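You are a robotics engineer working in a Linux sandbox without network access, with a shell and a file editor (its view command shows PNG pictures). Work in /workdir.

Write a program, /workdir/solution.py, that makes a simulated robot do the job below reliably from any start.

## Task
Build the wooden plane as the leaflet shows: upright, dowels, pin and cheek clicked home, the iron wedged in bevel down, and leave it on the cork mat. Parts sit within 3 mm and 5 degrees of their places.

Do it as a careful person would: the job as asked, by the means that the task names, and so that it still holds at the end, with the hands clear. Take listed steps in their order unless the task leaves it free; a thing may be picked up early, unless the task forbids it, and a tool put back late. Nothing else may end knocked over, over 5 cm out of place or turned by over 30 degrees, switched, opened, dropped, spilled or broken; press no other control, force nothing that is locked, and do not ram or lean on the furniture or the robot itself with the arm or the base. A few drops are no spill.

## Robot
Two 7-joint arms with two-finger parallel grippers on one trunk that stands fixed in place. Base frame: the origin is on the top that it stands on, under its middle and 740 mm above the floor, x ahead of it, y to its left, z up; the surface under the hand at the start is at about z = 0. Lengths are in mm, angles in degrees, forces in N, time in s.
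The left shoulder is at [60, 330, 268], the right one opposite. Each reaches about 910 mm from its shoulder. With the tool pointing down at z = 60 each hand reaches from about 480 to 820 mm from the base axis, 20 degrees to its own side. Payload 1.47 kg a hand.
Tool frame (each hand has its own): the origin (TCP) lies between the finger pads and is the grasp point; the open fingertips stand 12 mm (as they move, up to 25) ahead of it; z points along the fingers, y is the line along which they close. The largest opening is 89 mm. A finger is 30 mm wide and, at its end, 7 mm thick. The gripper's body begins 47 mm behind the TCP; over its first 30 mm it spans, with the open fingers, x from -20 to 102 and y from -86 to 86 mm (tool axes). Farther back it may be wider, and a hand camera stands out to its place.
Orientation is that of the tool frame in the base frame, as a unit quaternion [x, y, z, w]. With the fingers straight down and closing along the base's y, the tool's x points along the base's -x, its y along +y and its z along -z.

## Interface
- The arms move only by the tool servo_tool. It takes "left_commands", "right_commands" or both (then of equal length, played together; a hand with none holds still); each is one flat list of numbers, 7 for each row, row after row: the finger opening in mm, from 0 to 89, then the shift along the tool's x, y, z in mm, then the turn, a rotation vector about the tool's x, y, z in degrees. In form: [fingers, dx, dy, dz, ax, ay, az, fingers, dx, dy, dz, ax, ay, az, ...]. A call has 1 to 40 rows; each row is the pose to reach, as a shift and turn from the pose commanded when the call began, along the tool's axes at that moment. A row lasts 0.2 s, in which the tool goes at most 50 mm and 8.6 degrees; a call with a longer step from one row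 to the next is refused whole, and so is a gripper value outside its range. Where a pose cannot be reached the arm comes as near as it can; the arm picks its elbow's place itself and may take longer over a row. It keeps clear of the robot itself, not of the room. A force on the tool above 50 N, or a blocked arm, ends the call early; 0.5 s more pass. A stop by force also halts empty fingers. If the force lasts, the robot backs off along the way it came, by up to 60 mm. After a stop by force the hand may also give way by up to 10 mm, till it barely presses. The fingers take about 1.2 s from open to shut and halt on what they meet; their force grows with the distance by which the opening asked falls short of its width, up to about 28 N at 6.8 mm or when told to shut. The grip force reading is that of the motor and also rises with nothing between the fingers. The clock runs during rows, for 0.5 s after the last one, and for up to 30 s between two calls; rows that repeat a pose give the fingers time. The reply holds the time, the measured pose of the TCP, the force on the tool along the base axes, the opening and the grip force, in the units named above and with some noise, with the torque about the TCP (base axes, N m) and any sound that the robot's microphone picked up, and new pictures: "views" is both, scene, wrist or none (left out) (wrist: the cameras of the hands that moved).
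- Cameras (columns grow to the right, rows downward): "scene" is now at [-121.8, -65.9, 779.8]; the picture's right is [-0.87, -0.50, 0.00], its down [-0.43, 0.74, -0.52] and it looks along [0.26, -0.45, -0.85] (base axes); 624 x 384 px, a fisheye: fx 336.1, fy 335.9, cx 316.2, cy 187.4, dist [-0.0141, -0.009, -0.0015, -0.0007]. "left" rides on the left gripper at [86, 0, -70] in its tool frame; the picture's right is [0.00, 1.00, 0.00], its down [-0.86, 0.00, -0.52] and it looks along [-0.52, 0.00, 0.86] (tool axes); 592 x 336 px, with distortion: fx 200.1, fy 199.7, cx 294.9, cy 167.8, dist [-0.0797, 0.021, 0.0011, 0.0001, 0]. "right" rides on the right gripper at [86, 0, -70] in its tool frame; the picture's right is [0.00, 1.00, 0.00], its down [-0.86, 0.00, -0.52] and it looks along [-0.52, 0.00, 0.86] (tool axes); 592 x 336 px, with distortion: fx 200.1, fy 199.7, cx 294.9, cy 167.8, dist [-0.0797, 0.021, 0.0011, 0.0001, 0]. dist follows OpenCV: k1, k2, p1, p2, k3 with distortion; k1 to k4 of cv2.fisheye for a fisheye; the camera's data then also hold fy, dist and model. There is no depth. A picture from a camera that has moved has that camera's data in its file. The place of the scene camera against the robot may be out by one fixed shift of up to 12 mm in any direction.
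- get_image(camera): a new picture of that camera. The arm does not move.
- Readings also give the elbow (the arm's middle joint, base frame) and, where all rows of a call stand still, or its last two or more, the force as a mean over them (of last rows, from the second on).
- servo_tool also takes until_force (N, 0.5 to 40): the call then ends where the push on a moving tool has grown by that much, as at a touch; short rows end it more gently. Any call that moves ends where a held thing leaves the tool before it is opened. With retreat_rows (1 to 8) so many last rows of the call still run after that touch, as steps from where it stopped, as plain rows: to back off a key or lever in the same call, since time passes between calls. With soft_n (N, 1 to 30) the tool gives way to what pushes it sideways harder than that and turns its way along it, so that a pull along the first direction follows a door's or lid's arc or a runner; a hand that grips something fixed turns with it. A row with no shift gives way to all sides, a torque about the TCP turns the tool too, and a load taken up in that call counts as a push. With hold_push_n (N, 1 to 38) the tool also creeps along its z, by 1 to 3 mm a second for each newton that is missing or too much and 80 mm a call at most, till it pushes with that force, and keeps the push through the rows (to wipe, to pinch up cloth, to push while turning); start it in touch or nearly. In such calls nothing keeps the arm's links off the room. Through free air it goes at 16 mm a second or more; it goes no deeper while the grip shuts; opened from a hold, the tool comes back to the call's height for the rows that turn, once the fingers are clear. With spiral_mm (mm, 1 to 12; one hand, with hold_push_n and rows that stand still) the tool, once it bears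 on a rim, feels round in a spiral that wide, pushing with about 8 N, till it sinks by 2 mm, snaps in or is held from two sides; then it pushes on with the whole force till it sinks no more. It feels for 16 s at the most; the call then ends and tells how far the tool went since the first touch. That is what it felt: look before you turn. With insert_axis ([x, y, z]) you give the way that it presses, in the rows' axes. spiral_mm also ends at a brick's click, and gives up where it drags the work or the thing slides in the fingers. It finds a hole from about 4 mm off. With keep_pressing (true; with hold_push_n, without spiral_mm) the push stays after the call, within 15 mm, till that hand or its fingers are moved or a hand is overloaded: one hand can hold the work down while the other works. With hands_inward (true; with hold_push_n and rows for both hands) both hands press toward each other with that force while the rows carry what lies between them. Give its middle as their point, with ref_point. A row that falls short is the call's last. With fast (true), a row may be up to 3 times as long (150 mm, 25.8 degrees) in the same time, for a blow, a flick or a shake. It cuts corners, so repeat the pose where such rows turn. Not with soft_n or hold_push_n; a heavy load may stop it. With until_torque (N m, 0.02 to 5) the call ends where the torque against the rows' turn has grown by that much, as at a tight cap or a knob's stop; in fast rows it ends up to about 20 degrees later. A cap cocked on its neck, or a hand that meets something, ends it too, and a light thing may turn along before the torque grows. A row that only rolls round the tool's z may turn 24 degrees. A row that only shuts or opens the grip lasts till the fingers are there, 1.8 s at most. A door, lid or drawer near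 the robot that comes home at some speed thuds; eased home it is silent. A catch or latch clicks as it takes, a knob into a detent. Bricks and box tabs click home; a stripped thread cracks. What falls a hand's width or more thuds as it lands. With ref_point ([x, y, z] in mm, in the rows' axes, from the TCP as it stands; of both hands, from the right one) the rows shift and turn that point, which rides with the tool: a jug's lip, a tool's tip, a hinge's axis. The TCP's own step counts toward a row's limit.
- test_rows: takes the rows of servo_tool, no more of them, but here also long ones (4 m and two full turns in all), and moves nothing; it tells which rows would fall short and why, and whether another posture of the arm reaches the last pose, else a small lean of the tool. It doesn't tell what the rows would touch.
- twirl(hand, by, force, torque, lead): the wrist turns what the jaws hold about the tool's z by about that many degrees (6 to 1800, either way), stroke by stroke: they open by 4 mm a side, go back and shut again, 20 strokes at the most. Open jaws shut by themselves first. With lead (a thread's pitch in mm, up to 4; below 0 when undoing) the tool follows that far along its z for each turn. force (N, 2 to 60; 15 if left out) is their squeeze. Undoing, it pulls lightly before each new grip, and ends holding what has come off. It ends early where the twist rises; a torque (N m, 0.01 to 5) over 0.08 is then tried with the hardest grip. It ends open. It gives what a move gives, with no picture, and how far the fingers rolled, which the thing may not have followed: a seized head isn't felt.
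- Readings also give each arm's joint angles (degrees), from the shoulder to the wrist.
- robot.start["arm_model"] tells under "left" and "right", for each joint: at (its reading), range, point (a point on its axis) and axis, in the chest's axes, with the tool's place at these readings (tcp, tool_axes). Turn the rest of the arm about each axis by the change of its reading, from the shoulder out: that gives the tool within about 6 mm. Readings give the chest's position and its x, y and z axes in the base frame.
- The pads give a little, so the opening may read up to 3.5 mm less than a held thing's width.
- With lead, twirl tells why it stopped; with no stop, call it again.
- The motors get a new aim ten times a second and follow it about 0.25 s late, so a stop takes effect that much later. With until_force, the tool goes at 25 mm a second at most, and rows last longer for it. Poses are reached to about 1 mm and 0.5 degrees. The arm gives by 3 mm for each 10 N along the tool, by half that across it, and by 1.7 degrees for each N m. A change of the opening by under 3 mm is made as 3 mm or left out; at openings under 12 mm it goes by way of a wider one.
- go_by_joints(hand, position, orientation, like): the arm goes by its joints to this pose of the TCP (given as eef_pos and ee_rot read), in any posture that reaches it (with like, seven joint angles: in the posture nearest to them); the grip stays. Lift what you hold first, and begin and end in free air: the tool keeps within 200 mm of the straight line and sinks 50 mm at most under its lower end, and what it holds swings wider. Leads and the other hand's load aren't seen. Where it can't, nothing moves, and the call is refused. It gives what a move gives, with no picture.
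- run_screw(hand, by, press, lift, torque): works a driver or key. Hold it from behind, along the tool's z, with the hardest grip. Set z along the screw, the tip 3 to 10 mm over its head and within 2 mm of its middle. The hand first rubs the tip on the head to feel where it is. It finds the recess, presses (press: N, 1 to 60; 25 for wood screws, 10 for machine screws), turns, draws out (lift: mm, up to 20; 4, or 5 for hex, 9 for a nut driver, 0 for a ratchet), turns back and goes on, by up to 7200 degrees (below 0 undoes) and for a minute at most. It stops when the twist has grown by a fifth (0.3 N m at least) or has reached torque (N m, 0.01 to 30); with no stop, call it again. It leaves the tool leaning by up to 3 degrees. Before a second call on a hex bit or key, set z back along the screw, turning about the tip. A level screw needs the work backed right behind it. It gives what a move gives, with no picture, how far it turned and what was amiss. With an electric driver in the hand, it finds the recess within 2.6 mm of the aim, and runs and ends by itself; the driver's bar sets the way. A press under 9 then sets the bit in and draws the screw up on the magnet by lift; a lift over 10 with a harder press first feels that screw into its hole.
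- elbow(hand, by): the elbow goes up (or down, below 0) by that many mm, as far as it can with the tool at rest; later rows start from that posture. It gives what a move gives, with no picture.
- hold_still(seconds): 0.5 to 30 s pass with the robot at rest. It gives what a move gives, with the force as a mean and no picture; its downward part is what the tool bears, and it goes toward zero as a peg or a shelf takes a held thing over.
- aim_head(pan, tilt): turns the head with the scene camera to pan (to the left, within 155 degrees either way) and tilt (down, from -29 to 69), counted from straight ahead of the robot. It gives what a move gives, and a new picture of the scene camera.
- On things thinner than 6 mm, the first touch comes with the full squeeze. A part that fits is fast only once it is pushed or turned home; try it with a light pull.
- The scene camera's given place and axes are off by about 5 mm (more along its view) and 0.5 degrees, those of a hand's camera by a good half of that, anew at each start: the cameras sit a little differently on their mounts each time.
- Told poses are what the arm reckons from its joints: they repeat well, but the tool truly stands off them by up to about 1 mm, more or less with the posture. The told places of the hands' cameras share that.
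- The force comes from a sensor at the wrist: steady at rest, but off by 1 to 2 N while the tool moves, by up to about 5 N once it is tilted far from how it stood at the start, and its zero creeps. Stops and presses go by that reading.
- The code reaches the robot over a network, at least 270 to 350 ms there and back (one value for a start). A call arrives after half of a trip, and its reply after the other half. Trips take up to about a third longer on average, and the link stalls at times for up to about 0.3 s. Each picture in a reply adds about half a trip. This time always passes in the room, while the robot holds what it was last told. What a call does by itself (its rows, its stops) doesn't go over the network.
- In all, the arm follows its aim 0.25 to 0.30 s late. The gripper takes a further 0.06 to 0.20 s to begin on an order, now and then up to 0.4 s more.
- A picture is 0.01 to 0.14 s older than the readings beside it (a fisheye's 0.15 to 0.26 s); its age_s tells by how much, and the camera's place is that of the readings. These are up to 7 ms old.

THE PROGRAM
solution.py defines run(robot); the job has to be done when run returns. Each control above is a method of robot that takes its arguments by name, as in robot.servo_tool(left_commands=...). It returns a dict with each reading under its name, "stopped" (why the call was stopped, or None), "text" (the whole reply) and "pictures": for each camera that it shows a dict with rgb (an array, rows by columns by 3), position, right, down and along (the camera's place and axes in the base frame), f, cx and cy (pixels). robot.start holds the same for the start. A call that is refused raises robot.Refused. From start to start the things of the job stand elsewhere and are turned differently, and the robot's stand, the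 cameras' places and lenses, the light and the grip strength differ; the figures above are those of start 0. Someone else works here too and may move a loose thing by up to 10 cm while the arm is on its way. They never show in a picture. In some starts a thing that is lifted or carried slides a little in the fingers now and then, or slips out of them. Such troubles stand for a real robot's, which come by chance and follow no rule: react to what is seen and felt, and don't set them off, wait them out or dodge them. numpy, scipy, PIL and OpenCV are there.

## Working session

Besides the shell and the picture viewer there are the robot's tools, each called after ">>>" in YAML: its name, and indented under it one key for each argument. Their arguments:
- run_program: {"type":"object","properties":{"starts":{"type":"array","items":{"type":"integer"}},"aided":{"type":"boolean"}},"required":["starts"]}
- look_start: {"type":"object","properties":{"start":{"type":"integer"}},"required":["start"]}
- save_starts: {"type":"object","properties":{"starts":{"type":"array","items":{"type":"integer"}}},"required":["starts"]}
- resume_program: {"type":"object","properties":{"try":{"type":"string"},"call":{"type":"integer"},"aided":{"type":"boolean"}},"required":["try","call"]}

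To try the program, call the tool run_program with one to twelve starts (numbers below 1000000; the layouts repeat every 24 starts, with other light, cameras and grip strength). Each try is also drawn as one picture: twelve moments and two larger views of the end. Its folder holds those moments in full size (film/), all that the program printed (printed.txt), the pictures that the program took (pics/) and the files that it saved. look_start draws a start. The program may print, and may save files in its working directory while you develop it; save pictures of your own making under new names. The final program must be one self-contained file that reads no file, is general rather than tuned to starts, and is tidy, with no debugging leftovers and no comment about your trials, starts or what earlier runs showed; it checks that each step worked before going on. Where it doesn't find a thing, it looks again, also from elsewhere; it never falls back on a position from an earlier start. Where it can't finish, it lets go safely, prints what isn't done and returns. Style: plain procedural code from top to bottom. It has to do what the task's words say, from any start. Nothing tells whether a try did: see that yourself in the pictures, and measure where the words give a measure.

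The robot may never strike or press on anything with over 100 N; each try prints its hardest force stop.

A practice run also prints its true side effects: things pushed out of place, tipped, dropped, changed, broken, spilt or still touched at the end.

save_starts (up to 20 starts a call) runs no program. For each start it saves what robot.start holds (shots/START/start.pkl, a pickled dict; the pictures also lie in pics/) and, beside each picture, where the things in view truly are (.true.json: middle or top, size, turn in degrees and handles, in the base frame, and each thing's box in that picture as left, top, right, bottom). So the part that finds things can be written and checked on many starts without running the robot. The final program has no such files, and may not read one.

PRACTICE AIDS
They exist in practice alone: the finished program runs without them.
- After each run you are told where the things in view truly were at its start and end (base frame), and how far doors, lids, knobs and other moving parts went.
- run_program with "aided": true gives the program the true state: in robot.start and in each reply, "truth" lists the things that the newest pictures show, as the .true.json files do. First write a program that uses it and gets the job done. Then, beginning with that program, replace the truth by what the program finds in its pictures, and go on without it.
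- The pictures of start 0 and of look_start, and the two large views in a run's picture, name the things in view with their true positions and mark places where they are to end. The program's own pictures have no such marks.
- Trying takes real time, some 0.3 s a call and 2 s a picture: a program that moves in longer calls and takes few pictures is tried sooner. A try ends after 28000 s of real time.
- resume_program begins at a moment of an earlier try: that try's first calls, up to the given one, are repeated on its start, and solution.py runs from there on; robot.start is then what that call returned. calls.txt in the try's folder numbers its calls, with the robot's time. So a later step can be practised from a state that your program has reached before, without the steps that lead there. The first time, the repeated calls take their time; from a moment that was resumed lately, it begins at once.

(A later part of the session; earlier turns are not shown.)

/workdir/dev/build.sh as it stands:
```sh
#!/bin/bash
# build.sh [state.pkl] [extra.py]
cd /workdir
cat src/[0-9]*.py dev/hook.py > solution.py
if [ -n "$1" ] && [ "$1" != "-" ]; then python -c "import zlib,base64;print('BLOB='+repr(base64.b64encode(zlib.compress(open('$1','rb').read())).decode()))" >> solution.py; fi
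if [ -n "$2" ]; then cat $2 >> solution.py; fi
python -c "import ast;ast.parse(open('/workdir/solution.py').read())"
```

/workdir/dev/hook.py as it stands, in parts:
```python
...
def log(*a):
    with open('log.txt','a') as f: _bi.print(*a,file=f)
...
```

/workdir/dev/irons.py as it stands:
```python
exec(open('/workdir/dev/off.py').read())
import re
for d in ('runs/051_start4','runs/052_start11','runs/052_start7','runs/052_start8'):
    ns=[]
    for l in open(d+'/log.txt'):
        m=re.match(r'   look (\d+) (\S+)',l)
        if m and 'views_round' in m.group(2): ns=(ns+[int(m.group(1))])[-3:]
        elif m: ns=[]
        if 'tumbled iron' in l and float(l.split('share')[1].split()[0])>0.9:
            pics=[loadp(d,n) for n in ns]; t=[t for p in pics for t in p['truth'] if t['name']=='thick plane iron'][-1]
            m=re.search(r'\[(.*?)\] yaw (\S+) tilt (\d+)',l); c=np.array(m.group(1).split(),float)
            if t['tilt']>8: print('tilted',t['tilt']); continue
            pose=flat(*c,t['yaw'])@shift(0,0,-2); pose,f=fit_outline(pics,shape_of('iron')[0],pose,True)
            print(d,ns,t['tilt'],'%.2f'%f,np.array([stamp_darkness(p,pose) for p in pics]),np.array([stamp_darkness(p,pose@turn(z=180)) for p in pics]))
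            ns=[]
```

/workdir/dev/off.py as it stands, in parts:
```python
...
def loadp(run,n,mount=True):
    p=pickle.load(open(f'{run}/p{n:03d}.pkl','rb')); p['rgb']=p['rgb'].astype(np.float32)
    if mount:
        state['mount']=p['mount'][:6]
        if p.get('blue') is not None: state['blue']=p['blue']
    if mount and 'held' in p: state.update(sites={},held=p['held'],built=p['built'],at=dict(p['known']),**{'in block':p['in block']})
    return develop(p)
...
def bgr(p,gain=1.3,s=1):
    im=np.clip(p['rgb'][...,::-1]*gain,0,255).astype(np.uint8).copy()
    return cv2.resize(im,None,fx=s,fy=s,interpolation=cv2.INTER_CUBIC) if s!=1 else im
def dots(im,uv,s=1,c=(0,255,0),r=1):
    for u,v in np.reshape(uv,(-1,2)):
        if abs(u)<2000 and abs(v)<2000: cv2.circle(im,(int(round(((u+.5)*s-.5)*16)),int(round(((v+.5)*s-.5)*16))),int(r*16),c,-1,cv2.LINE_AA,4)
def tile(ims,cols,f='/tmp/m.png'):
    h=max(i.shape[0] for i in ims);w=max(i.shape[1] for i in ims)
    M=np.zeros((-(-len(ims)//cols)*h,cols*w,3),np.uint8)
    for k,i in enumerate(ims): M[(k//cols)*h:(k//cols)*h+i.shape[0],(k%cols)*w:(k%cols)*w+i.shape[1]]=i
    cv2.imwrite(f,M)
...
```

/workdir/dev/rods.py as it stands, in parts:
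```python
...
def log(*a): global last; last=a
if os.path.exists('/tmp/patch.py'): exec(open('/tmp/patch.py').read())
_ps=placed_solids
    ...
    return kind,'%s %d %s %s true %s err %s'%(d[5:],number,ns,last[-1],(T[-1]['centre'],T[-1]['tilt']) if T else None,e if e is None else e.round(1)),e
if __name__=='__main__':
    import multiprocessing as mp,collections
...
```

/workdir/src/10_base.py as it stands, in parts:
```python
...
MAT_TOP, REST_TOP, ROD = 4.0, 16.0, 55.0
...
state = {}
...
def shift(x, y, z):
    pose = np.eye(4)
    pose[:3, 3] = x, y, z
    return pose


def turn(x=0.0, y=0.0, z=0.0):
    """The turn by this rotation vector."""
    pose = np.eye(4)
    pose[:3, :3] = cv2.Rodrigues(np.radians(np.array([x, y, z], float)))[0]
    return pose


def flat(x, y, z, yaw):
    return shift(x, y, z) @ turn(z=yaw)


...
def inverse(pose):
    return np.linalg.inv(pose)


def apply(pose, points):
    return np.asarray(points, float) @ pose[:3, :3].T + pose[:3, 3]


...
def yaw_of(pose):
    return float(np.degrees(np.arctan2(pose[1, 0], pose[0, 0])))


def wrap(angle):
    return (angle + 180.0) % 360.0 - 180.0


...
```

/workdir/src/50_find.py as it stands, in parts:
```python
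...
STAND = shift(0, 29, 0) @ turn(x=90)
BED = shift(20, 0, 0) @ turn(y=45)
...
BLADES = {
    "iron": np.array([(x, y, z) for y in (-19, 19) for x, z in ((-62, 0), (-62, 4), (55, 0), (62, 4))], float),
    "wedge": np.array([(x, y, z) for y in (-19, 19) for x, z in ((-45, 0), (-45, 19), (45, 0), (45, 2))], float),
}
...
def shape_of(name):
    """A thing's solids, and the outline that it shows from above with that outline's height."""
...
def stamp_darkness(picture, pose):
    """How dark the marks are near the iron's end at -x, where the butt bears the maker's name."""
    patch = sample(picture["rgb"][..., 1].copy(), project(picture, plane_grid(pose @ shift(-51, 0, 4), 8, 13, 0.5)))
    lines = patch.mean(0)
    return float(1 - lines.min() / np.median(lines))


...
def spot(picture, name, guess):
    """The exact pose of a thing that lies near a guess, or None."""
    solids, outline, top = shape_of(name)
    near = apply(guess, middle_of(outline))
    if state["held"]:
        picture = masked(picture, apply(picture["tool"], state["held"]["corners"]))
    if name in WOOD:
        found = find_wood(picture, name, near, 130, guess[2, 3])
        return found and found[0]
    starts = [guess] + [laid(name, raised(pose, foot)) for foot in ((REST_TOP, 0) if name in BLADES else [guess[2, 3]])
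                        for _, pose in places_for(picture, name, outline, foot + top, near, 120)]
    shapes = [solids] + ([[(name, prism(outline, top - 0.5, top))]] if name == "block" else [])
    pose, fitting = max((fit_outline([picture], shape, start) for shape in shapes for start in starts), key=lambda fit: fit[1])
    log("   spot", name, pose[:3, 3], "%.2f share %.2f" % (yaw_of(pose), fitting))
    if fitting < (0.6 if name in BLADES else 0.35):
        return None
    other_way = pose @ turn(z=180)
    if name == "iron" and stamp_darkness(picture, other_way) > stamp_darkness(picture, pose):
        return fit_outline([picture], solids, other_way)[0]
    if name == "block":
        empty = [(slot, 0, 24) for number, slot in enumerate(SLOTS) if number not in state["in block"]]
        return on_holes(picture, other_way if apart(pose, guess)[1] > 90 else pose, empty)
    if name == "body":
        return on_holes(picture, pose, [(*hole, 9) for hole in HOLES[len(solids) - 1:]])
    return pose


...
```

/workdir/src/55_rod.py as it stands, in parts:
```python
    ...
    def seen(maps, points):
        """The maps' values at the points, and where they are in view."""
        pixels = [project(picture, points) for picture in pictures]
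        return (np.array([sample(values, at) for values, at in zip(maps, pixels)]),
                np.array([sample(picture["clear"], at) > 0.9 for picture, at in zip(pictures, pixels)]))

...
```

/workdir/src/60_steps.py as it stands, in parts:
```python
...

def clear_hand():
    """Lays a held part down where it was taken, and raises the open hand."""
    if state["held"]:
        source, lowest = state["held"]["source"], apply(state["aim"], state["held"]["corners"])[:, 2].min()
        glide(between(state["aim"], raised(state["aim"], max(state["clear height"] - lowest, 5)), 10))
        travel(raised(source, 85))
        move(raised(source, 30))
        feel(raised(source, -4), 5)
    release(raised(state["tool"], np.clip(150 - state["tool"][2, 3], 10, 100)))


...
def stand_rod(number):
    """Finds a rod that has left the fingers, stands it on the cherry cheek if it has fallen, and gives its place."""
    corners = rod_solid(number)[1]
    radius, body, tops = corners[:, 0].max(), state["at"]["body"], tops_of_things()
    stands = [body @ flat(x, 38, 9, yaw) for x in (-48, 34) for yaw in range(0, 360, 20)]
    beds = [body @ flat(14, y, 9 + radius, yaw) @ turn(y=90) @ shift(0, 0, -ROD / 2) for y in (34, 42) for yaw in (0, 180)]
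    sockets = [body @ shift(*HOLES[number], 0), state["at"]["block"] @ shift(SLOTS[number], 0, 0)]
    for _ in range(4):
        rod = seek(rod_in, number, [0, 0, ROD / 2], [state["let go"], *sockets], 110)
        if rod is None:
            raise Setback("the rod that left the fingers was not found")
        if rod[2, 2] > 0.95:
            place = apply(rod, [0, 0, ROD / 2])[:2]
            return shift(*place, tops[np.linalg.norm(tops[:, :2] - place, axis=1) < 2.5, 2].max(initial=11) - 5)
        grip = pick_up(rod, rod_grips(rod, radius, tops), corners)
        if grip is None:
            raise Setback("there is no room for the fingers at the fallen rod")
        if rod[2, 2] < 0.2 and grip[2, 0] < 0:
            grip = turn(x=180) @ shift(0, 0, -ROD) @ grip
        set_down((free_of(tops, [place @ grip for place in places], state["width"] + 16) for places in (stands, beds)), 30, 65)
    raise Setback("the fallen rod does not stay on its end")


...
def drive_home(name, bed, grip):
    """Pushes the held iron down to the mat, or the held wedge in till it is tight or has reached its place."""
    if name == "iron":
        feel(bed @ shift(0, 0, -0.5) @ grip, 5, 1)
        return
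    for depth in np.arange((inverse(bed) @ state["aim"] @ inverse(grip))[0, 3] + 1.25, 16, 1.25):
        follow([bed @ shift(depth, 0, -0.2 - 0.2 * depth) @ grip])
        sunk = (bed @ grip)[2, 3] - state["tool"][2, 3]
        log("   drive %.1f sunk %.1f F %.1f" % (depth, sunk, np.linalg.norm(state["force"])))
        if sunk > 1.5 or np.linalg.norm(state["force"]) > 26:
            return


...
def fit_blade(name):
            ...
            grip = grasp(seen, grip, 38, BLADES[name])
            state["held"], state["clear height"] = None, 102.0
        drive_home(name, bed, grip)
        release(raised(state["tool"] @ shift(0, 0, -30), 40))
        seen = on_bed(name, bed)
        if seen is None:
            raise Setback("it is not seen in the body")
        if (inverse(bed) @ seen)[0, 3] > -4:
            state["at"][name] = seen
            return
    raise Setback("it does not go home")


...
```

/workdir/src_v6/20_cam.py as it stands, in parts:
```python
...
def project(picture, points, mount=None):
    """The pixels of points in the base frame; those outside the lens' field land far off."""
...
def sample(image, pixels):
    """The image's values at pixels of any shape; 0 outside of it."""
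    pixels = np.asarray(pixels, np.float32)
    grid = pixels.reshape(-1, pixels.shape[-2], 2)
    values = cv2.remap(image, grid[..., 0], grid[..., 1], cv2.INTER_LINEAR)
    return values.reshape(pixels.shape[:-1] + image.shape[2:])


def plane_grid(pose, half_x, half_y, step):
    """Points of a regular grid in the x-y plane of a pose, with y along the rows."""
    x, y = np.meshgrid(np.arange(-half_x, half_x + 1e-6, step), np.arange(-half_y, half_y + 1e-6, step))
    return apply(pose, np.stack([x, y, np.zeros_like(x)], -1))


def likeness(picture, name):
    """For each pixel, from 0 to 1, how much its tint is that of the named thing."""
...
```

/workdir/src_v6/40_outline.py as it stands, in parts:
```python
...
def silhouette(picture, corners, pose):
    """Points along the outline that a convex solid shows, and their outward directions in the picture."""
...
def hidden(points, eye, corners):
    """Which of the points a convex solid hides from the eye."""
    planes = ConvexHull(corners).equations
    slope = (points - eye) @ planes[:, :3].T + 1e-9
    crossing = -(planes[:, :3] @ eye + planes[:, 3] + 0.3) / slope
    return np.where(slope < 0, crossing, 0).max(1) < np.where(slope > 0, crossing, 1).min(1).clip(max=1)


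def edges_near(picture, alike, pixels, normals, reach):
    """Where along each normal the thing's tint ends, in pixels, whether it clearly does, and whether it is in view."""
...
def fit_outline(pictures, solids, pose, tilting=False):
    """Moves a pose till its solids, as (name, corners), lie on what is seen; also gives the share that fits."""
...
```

```bash
cd /workdir; cat > dev/shares.py <<'E'
import glob,re,collections,numpy as np,sys
D=collections.defaultdict(list)
for f in sum((glob.glob('runs/%s_*/log.txt'%p) for p in sys.argv[1:]),[]):
    step=None; bad=False
    for l in open(f):
        if l.startswith('==== STEP'): step=int(l.split()[2]); bad=False
        if 'SETBACK' in l: bad=True
        m=re.match(r'   spot (\w+) .* share (\S+)',l)
        if m and not bad: D[m.group(1),step].append((float(m.group(2)),f.split('/')[1]))
for k in sorted(D,key=str):
    v=sorted(D[k]); print(k,len(v),'median %.2f'%v[len(v)//2][0],v[:4])
E
python dev/shares.py '04[3-7]' '05*'
```

```text
('block', 2) 58 median 0.96 [(0.81, '043_start26'), (0.82, '047_start2'), (0.89, '046_start47'), (0.93, '043_start32')]
('block', 3) 56 median 0.99 [(0.97, '046_start36'), (0.98, '043_start30'), (0.98, '043_start31'), (0.98, '043_start33')]
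('block', 4) 56 median 0.97 [(0.83, '043_start29'), (0.86, '046_start46'), (0.89, '043_start27'), (0.92, '046_start43')]
('block', 5) 56 median 0.97 [(0.85, '043_start29'), (0.86, '046_start46'), (0.94, '046_start37'), (0.94, '046_start43')]
('block', 6) 54 median 0.95 [(0.79, '046_start38'), (0.79, '046_start43'), (0.8, '043_start24'), (0.8, '043_start29')]
('body', 11) 61 median 0.84 [(0.6, '045_start31'), (0.6, '045_start31'), (0.63, '044_start31'), (0.65, '045_start31')]
('body', 2) 55 median 0.91 [(0.81, '046_start40'), (0.83, '043_start28'), (0.85, '053_start16'), (0.86, '043_start32')]
('body', 3) 45 median 0.85 [(0.75, '046_start40'), (0.77, '052_start12'), (0.8, '043_start28'), (0.8, '052_start6')]
('body', 4) 56 median 0.82 [(0.64, '046_start40'), (0.69, '052_start12'), (0.7, '051_start5'), (0.7, '052_start9')]
('body', 5) 46 median 0.77 [(0.69, '046_start46'), (0.7, '047_start2'), (0.71, '043_start25'), (0.71, '043_start32')]
('body', 6) 41 median 0.87 [(0.82, '043_start31'), (0.82, '046_start36'), (0.82, '046_start39'), (0.82, '046_start40')]
('body', 7) 53 median 0.78 [(0.7, '046_start40'), (0.7, '053_start16'), (0.71, '046_start39'), (0.72, '051_start4')]
('body', 8) 48 median 0.72 [(0.56, '046_start40'), (0.59, '043_start30'), (0.61, '043_start31'), (0.62, '043_start35')]
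('body', 9) 41 median 0.70 [(0.56, '053_start15'), (0.59, '051_start5'), (0.6, '043_start29'), (0.6, '046_start37')]
('iron', 13) 33 median 0.98 [(0.95, '043_start30'), (0.97, '046_start38'), (0.97, '046_start47'), (0.97, '051_start0')]
('upright', 11) 34 median 0.73 [(0.16, '043_start31'), (0.62, '043_start29'), (0.63, '053_start16'), (0.65, '043_start28')]
('upright', 12) 67 median 0.56 [(0.45, '053_start15'), (0.46, '053_start15'), (0.47, '053_start16'), (0.49, '043_start35')]
('upright', 13) 32 median 0.56 [(0.43, '053_start16'), (0.47, '052_start11'), (0.47, '053_start14'), (0.49, '043_start35')]
('upright', 14) 27 median 0.45 [(0.37, '043_start28'), (0.4, '052_start11'), (0.42, '043_start30'), (0.42, '046_start40')]
('wedge', 14) 28 median 0.98 [(0.93, '046_start40'), (0.96, '052_start11'), (0.97, '043_start30'), (0.97, '046_start44')]
```

```bash
cd /workdir; cat > dev/upr.py <<'E'
exec(open('/workdir/dev/off.py').read())
import re,os
if os.path.exists('/tmp/patch.py'): exec(open('/tmp/patch.py').read())
def cases(pats,what='upright'):
    out=[]
    for f in sum((sorted(glob.glob('runs/%s_*/log.txt'%p)) for p in pats),[]):
        n=None; step=None
        for l in open(f):
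            if l.startswith('==== STEP'): step=int(l.split()[2])
            m=re.match(r'   look (\d+)',l)
            if m: n=int(m.group(1))
            m=re.match(r'   spot %s \[(.*)\] (\S+) share (\S+)'%what,l)
            if m: out.append((f[:-8],n,step,flat(*np.array(m.group(1).split(),float),float(m.group(2))),float(m.group(3))))
    return out
if __name__=='__main__':
    C=[c for c in cases(['043','05[23]']) if (c[0][-11:],c[2]) in (('043_start28',14),('052_start11',14),('053_start16',13),('053_start21',14))]
    ims=[];seen=set()
    for d,n,step,pose,sh in C:
        if d in seen: continue
        seen.add(d); p=loadp(d,n); solids=shape_of('upright')[0]; im=bgr(p,1.4,2)
        eye=apply(inverse(pose),p['told'][:3,3])
        for name,corners in solids:
            pts,nor=silhouette(p,corners,pose); shown=~np.any([hidden(pts,eye,o) for _,o in solids],axis=0); px=project(p,apply(pose,pts))
            off,good,clear=edges_near(p,likeness(p,name),px,nor,2)
            dots(im,px[shown&clear&good&(abs(off)<1)],2,(0,255,0),1.5); dots(im,px[shown&clear&good&(abs(off)>=1)],2,(0,255,255),1.5); dots(im,px[shown&clear&~good],2,(255,0,255),1.5)
        ims.append(im[:560,330:850]); print(d,n,sh)
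    tile(ims,4)
E
python dev/upr.py
```

```text
runs/043_start28 56 0.37
runs/052_start11 144 0.4
runs/053_start16 82 0.43
runs/053_start21 165 0.44
```

View /tmp/m.png

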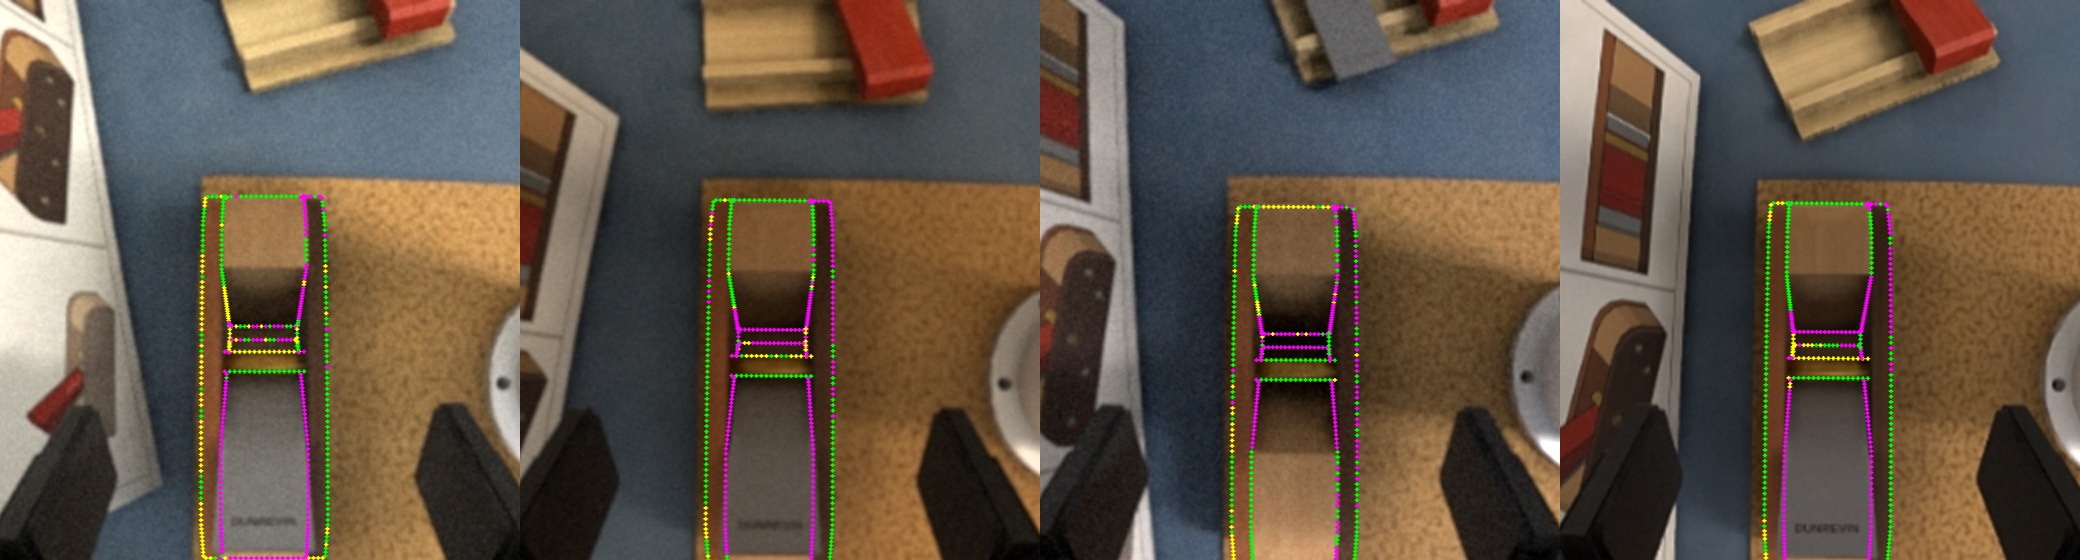

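```bash
cd /workdir; cat > /tmp/t.py <<'E'
exec(open('/workdir/dev/upr.py').read().split("if __name__")[0])
R=[]
for d,n,step,pose,sh in cases(['04[3-7]','05*']):
    if step!=14: continue
    p=loadp(d,n); state.setdefault('held',None)
    if not p.get('truth'): continue
    t=[t for t in p['truth'] if t['name']=='cherry plane cheek']
    if not t: continue
    t=t[0]; err=lambda q:np.r_[(apply(q,[0,24.5,0])-t['centre'])[:2],wrap(yaw_of(q)-t['yaw'])]
    a=fit_outline([p],shape_of('upright')[0],pose)
    state['built']=state['built']+[('iron',apply(inverse(STAND)@BED@shift(-58,0,0),BLADES['iron']))]
    b=fit_outline([p],shape_of('upright')[0],pose)
    if np.abs(err(a[0])).max()<4: R.append(np.r_[a[1],b[1],err(a[0]),err(b[0])])
    else: print('false',d,n,'%.2f %.2f'%(a[1],b[1]),err(b[0]))
R=np.array(R); print(len(R)); print(np.percentile(R,[0,10,50,90,100],axis=0)); print(R.std(0))
E
python /tmp/t.py | tail -22
```

```text
false runs/053_start21 204 0.11 0.08 [ -61.64 -276.36  -60.91]
false runs/053_start21 212 0.20 0.15 [   1.08 -111.93   -0.2 ]
false runs/053_start21 213 0.14 0.08 [ -71.7  -258.97  -69.2 ]
false runs/053_start21 214 0.14 0.10 [-38.84 116.09 172.49]
false runs/053_start21 222 0.20 0.16 [   0.93 -105.61   -0.2 ]
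false runs/053_start21 223 0.10 0.08 [ -61.03 -276.37  -60.25]
false runs/053_start21 231 0.17 0.11 [   1.59 -110.23    0.52]
false runs/053_start21 232 0.14 0.09 [ -71.75 -259.26  -68.77]
false runs/053_start21 233 0.14 0.11 [-38.81 116.32 172.57]
false runs/053_start21 241 0.10 0.06 [ -82.54 -235.03  -74.02]
false runs/053_start21 249 0.19 0.14 [   1.36 -106.58    0.17]
false runs/053_start21 250 0.20 0.15 [ -38.53 -190.28  117.7 ]
false runs/053_start21 251 0.14 0.11 [-38.79 116.42 172.55]
false runs/053_start21 259 0.18 0.17 [   0.76 -108.4    -0.39]
false runs/053_start21 260 0.11 0.09 [ -48.51 -167.26  118.03]
55
[[ 0.28  0.26 -1.26 -3.16 -0.51 -1.37 -2.98 -0.7 ]
 [ 0.33  0.3  -0.67 -2.7  -0.43 -0.93 -2.58 -0.44]
 [ 0.43  0.49  0.28 -1.56  0.13  0.2  -1.45  0.16]
 [ 0.51  0.54  0.71 -0.68  0.36  0.66 -0.92  0.38]
 [ 0.59  0.57  1.36  1.02  0.52  1.33  0.29  0.6 ]]
[0.07 0.09 0.58 0.84 0.3  0.64 0.71 0.33]
```

```bash
cd /workdir; cat > /tmp/t.py <<'E'
exec(open('/workdir/dev/upr.py').read().split("if __name__")[0])
R=[]
for d,n,step,pose,sh in cases(['04[3-7]','05*'],'iron'):
    p=loadp(d,n)
    t=[t for t in p.get('truth') or [] if t['name']=='thick plane iron']
    if not t or sh<0.6: continue
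    a,b=stamp_darkness(p,pose),stamp_darkness(p,pose@turn(z=180))
    R.append((t[0]['tilt'],max(a,b),min(a,b)))
R=np.array(R); up=R[R[:,0]<90]; print(len(up),np.sort(up[:,1])[:8],np.sort(up[:,2])[-8:]); print(R[R[:,0]>90])
E
python /tmp/t.py
```

```text
59 [0.07 0.09 0.09 0.1  0.1  0.11 0.11 0.11] [0.03 0.03 0.03 0.03 0.04 0.04 0.06 0.06]
[[180.     0.05   0.02]
 [180.     0.02   0.02]]
```

```bash
cd /workdir; cat > /tmp/t.py <<'E'
exec(open('/workdir/dev/upr.py').read().split("if __name__")[0])
R=[]
for d,n,step,pose,sh in cases(['04[3-7]','05*'],'iron'):
    p=loadp(d,n)
    t=[t for t in p.get('truth') or [] if t['name']=='thick plane iron']
    if not t or sh<0.6 or t[0]['tilt']>90: continue
    if abs(wrap(yaw_of(pose)-t[0]['yaw']))>90: pose=pose@turn(z=180)
    a,b=stamp_darkness(p,pose),stamp_darkness(p,pose@turn(z=180))
    im=sample(p['rgb'],project(p,plane_grid(pose@shift(0,0,4),68,24,0.25)))
    R.append((a-b,a,b,d,n,np.clip(im[...,::-1]*1.6,0,255).astype(np.uint8)))
R.sort(key=lambda r:r[0])
for r in R[:9]: print('%.2f %.2f %.2f'%r[:3],r[3:5])
tile([r[5] for r in R[:9]],3)
E
python /tmp/t.py
```

```text
0.04 0.07 0.03 ('runs/053_start16', 83)
0.05 0.09 0.04 ('runs/051_start4', 95)
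0.08 0.09 0.00 ('runs/043_start28', 53)
0.09 0.11 0.02 ('runs/043_start30', 48)
0.09 0.12 0.03 ('runs/053_start14', 112)
0.10 0.10 0.01 ('runs/043_start25', 54)
0.10 0.10 0.01 ('runs/053_start14', 113)
0.10 0.11 0.01 ('runs/052_start7', 160)
0.10 0.11 0.01 ('runs/051_start4', 110)
```

View /tmp/m.png

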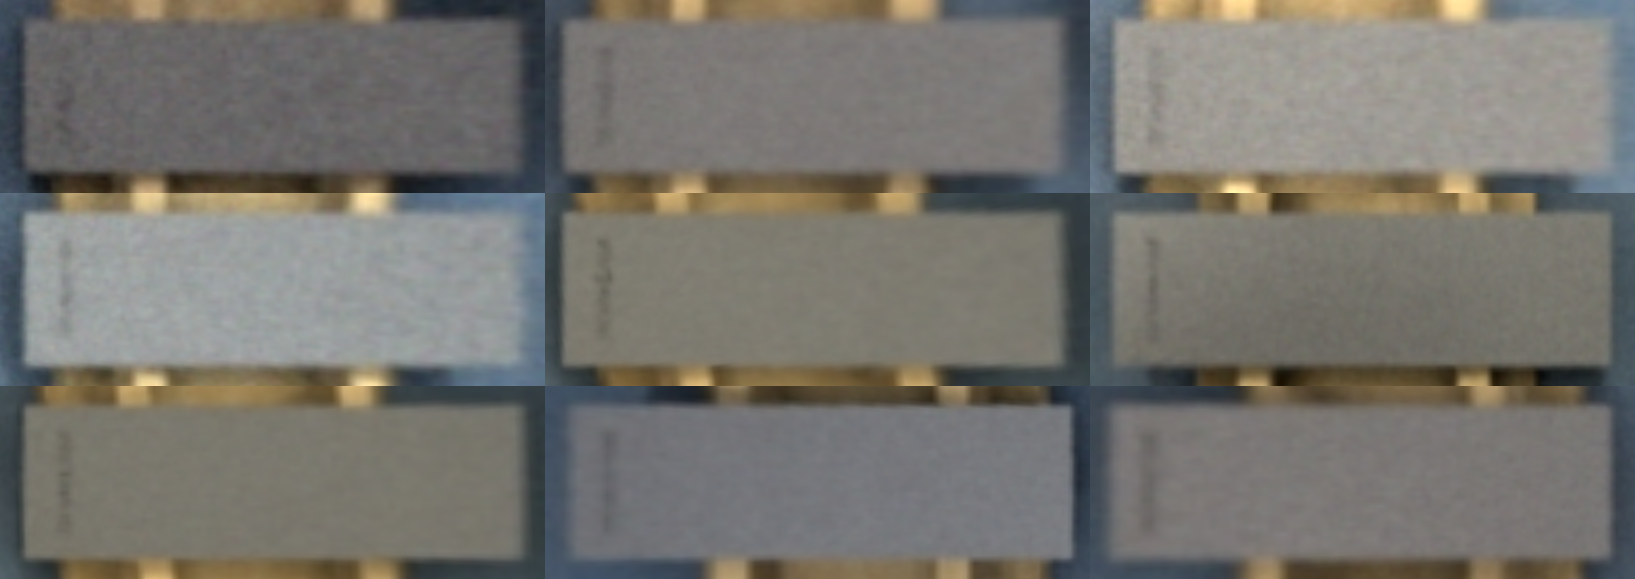

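```bash
cd /workdir; python - <<'E'
def sub(f,a,b):
    s=open(f).read(); assert s.count(a)==1,(f,a,s.count(a)); open(f,'w').write(s.replace(a,b))
sub('src/50_find.py','''    patch = sample(picture["rgb"][..., 1].copy(), project(picture, plane_grid(pose @ shift(-51, 0, 4), 8, 13, 0.5)))
    lines = patch.mean(0)
    return float(1 - lines.min() / np.median(lines))''','''    lines = sample(picture["rgb"], project(picture, plane_grid(pose @ shift(-51.5, 0, 4), 7, 13, 0.5))).mean((0, 2))
    return float(np.max(np.minimum(lines[:-16], lines[16:]) - lines[8:-8]) / (np.median(lines) + 1))''')
E
python /tmp/t.py; python dev/irons.py
```

```text
0.07 0.07 0.00 ('runs/053_start16', 83)
0.08 0.09 0.00 ('runs/043_start28', 53)
0.09 0.09 0.00 ('runs/051_start4', 95)
0.10 0.10 0.00 ('runs/043_start25', 54)
0.10 0.11 0.01 ('runs/051_start4', 110)
0.10 0.11 0.01 ('runs/043_start30', 48)
0.10 0.11 0.01 ('runs/052_start7', 160)
0.11 0.11 0.00 ('runs/053_start14', 113)
0.11 0.10 -0.00 ('runs/051_start4', 102)
runs/051_start4 [99, 100, 101] 2 0.98 [0.15 0.17 0.11] [-0.01 -0.01 -0.  ]
runs/051_start4 [107, 108, 109] 0 0.98 [0.06 0.14 0.14] [-0. -0.  0.]
tilted 27
runs/052_start11 [138, 139, 140] 0 0.99 [0.12 0.16 0.19] [ 0.01 -0.02  0.01]
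runs/052_start7 [122, 123, 124] 5 0.99 [0.18 0.17 0.2 ] [0.01 0.01 0.01]
runs/052_start7 [128, 129, 130] 0 0.99 [0.19 0.17 0.19] [-0.  0. -0.]
runs/052_start7 [131, 132, 133] 0 0.98 [0.11 0.17 0.17] [ 0.01 -0.   -0.  ]
runs/052_start7 [151, 152, 153] 0 0.98 [0.12 0.16 0.16] [ 0. -0.  0.]
runs/052_start7 [171, 172, 173] 0 0.99 [0.11 0.18 0.16] [-0.  0.  0.]
runs/052_start7 [189, 190, 191] 0 0.98 [0.12 0.18 0.17] [0. 0. 0.]
runs/052_start8 [134, 135, 136] 0 1.00 [0.18 0.16 0.16] [0.01 0.01 0.  ]
runs/052_start8 [142, 143, 144] 0 1.00 [0.16 0.16 0.14] [-0.  0.  0.]
runs/052_start8 [150, 151, 152] 0 1.00 [0.16 0.14 0.13] [0.01 0.01 0.  ]
runs/052_start8 [156, 157, 158] 5 1.00 [0.15 0.14 0.15] [0.01 0.01 0.01]
runs/052_start8 [163, 164, 165] 5 0.99 [0.14 0.13 0.12] [0.   0.01 0.  ]
```

```bash
cd /workdir; python - <<'E'
def sub(f,a,b):
    s=open(f).read(); assert s.count(a)==1,(f,a,s.count(a)); open(f,'w').write(s.replace(a,b))
f='src/50_find.py'
sub(f,'''    """How dark the marks are near the iron's end at -x, where the butt bears the maker's name."""''','''    """How dark a line lies across the iron near its end at -x, where the butt bears the maker's name on top."""''')
sub(f,'''    if fitting < (0.6 if name in BLADES else 0.35):''','''    if fitting < {"iron": 0.6, "wedge": 0.6, "upright": 0.27}.get(name, 0.35):''')
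sub(f,'''    if name == "iron" and stamp_darkness(picture, other_way) > stamp_darkness(picture, pose):
        return fit_outline([picture], solids, other_way)[0]
''','''    if name == "iron":
        pose = max((pose, fit_outline([picture], solids, other_way)[0]), key=lambda way: stamp_darkness(picture, way))
        return pose if stamp_darkness(picture, pose) > 0.025 else None
''')
f='src/60_steps.py'
sub(f,'''            state["at"][name] = seen
            return
''','''            state["built"].append((name, apply(inverse(STAND) @ in_body, BLADES[name])))
            return
''')
sub(f,'''    beds = [body @ flat(14, y, 9 + radius, yaw) @ turn(y=90) @ shift(0, 0, -ROD / 2) for y in (34, 42) for yaw in (0, 180)]
''','''    lying = shift(-ROD / 2, 0, radius) @ turn(y=90)
    beds = [body @ flat(14, y, 9, yaw) @ lying for y in (34, 42) for yaw in (0, 180)]
    beds += [state["at"]["mat"] @ flat(30, y, MAT_TOP, yaw) @ lying for y in (-85, 85) for yaw in range(0, 360, 45)]
''')
sub('src/90_run.py','''    if state["held"]:
        clear_hand()
''','''    clear_hand()
''')
E
grep -n '"at"\]\[' src/*.py | grep -v -E 'mat"|leaflet|"body"|block' | cut -c1-170; grep -n "clear height" src/*.py | cut -c1-150
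```

```text
src/50_find.py:106:    return [state["at"][name]] if name in state["at"] else guesses_for(name)
src/50_find.py:143:                guess = state["at"][name] = laid(name, pose)
src/50_find.py:168:        state["at"][name] = shift(*pull) @ found[0]
src/50_find.py:217:                state["at"]["cherry"] = cheek
src/60_steps.py:212:            pose = state["at"][name] = laid(name, pose)
src/60_steps.py:247:        state["at"][name] = target
src/60_steps.py:254:    distance, angle = apart(state["at"][name], site)
src/60_steps.py:392:    state["at"]["upright"] = upright
src/10_base.py:252:            cost += 3 * max(15 - room_at(points).min(), 0) + max(state["clear height"] - points[:, 2].min(), 0)
src/60_steps.py:71:        glide(between(state["aim"], raised(state["aim"], max(state["clear height"] - lowest, 5)), 10))
src/60_steps.py:105:    height = state["clear height"] + 13
src/60_steps.py:120:        tool = hover_over(np.eye(4), tools, None, state["clear height"] + 5)
src/60_steps.py:440:    state["held"], state["clear height"] = None, 102.0
src/60_steps.py:467:            state["held"], state["clear height"] = None, 102.0
src/90_run.py:28:                  "sites": {}, "held": None, "clear height": 72.0, "in block": set(range(5)), "built": [wood_solid("cherry")]})
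```

```bash
cd /workdir; dev/build.sh; rm -rf src_v7; cp -r src src_v7
```

```text
(no output)
```

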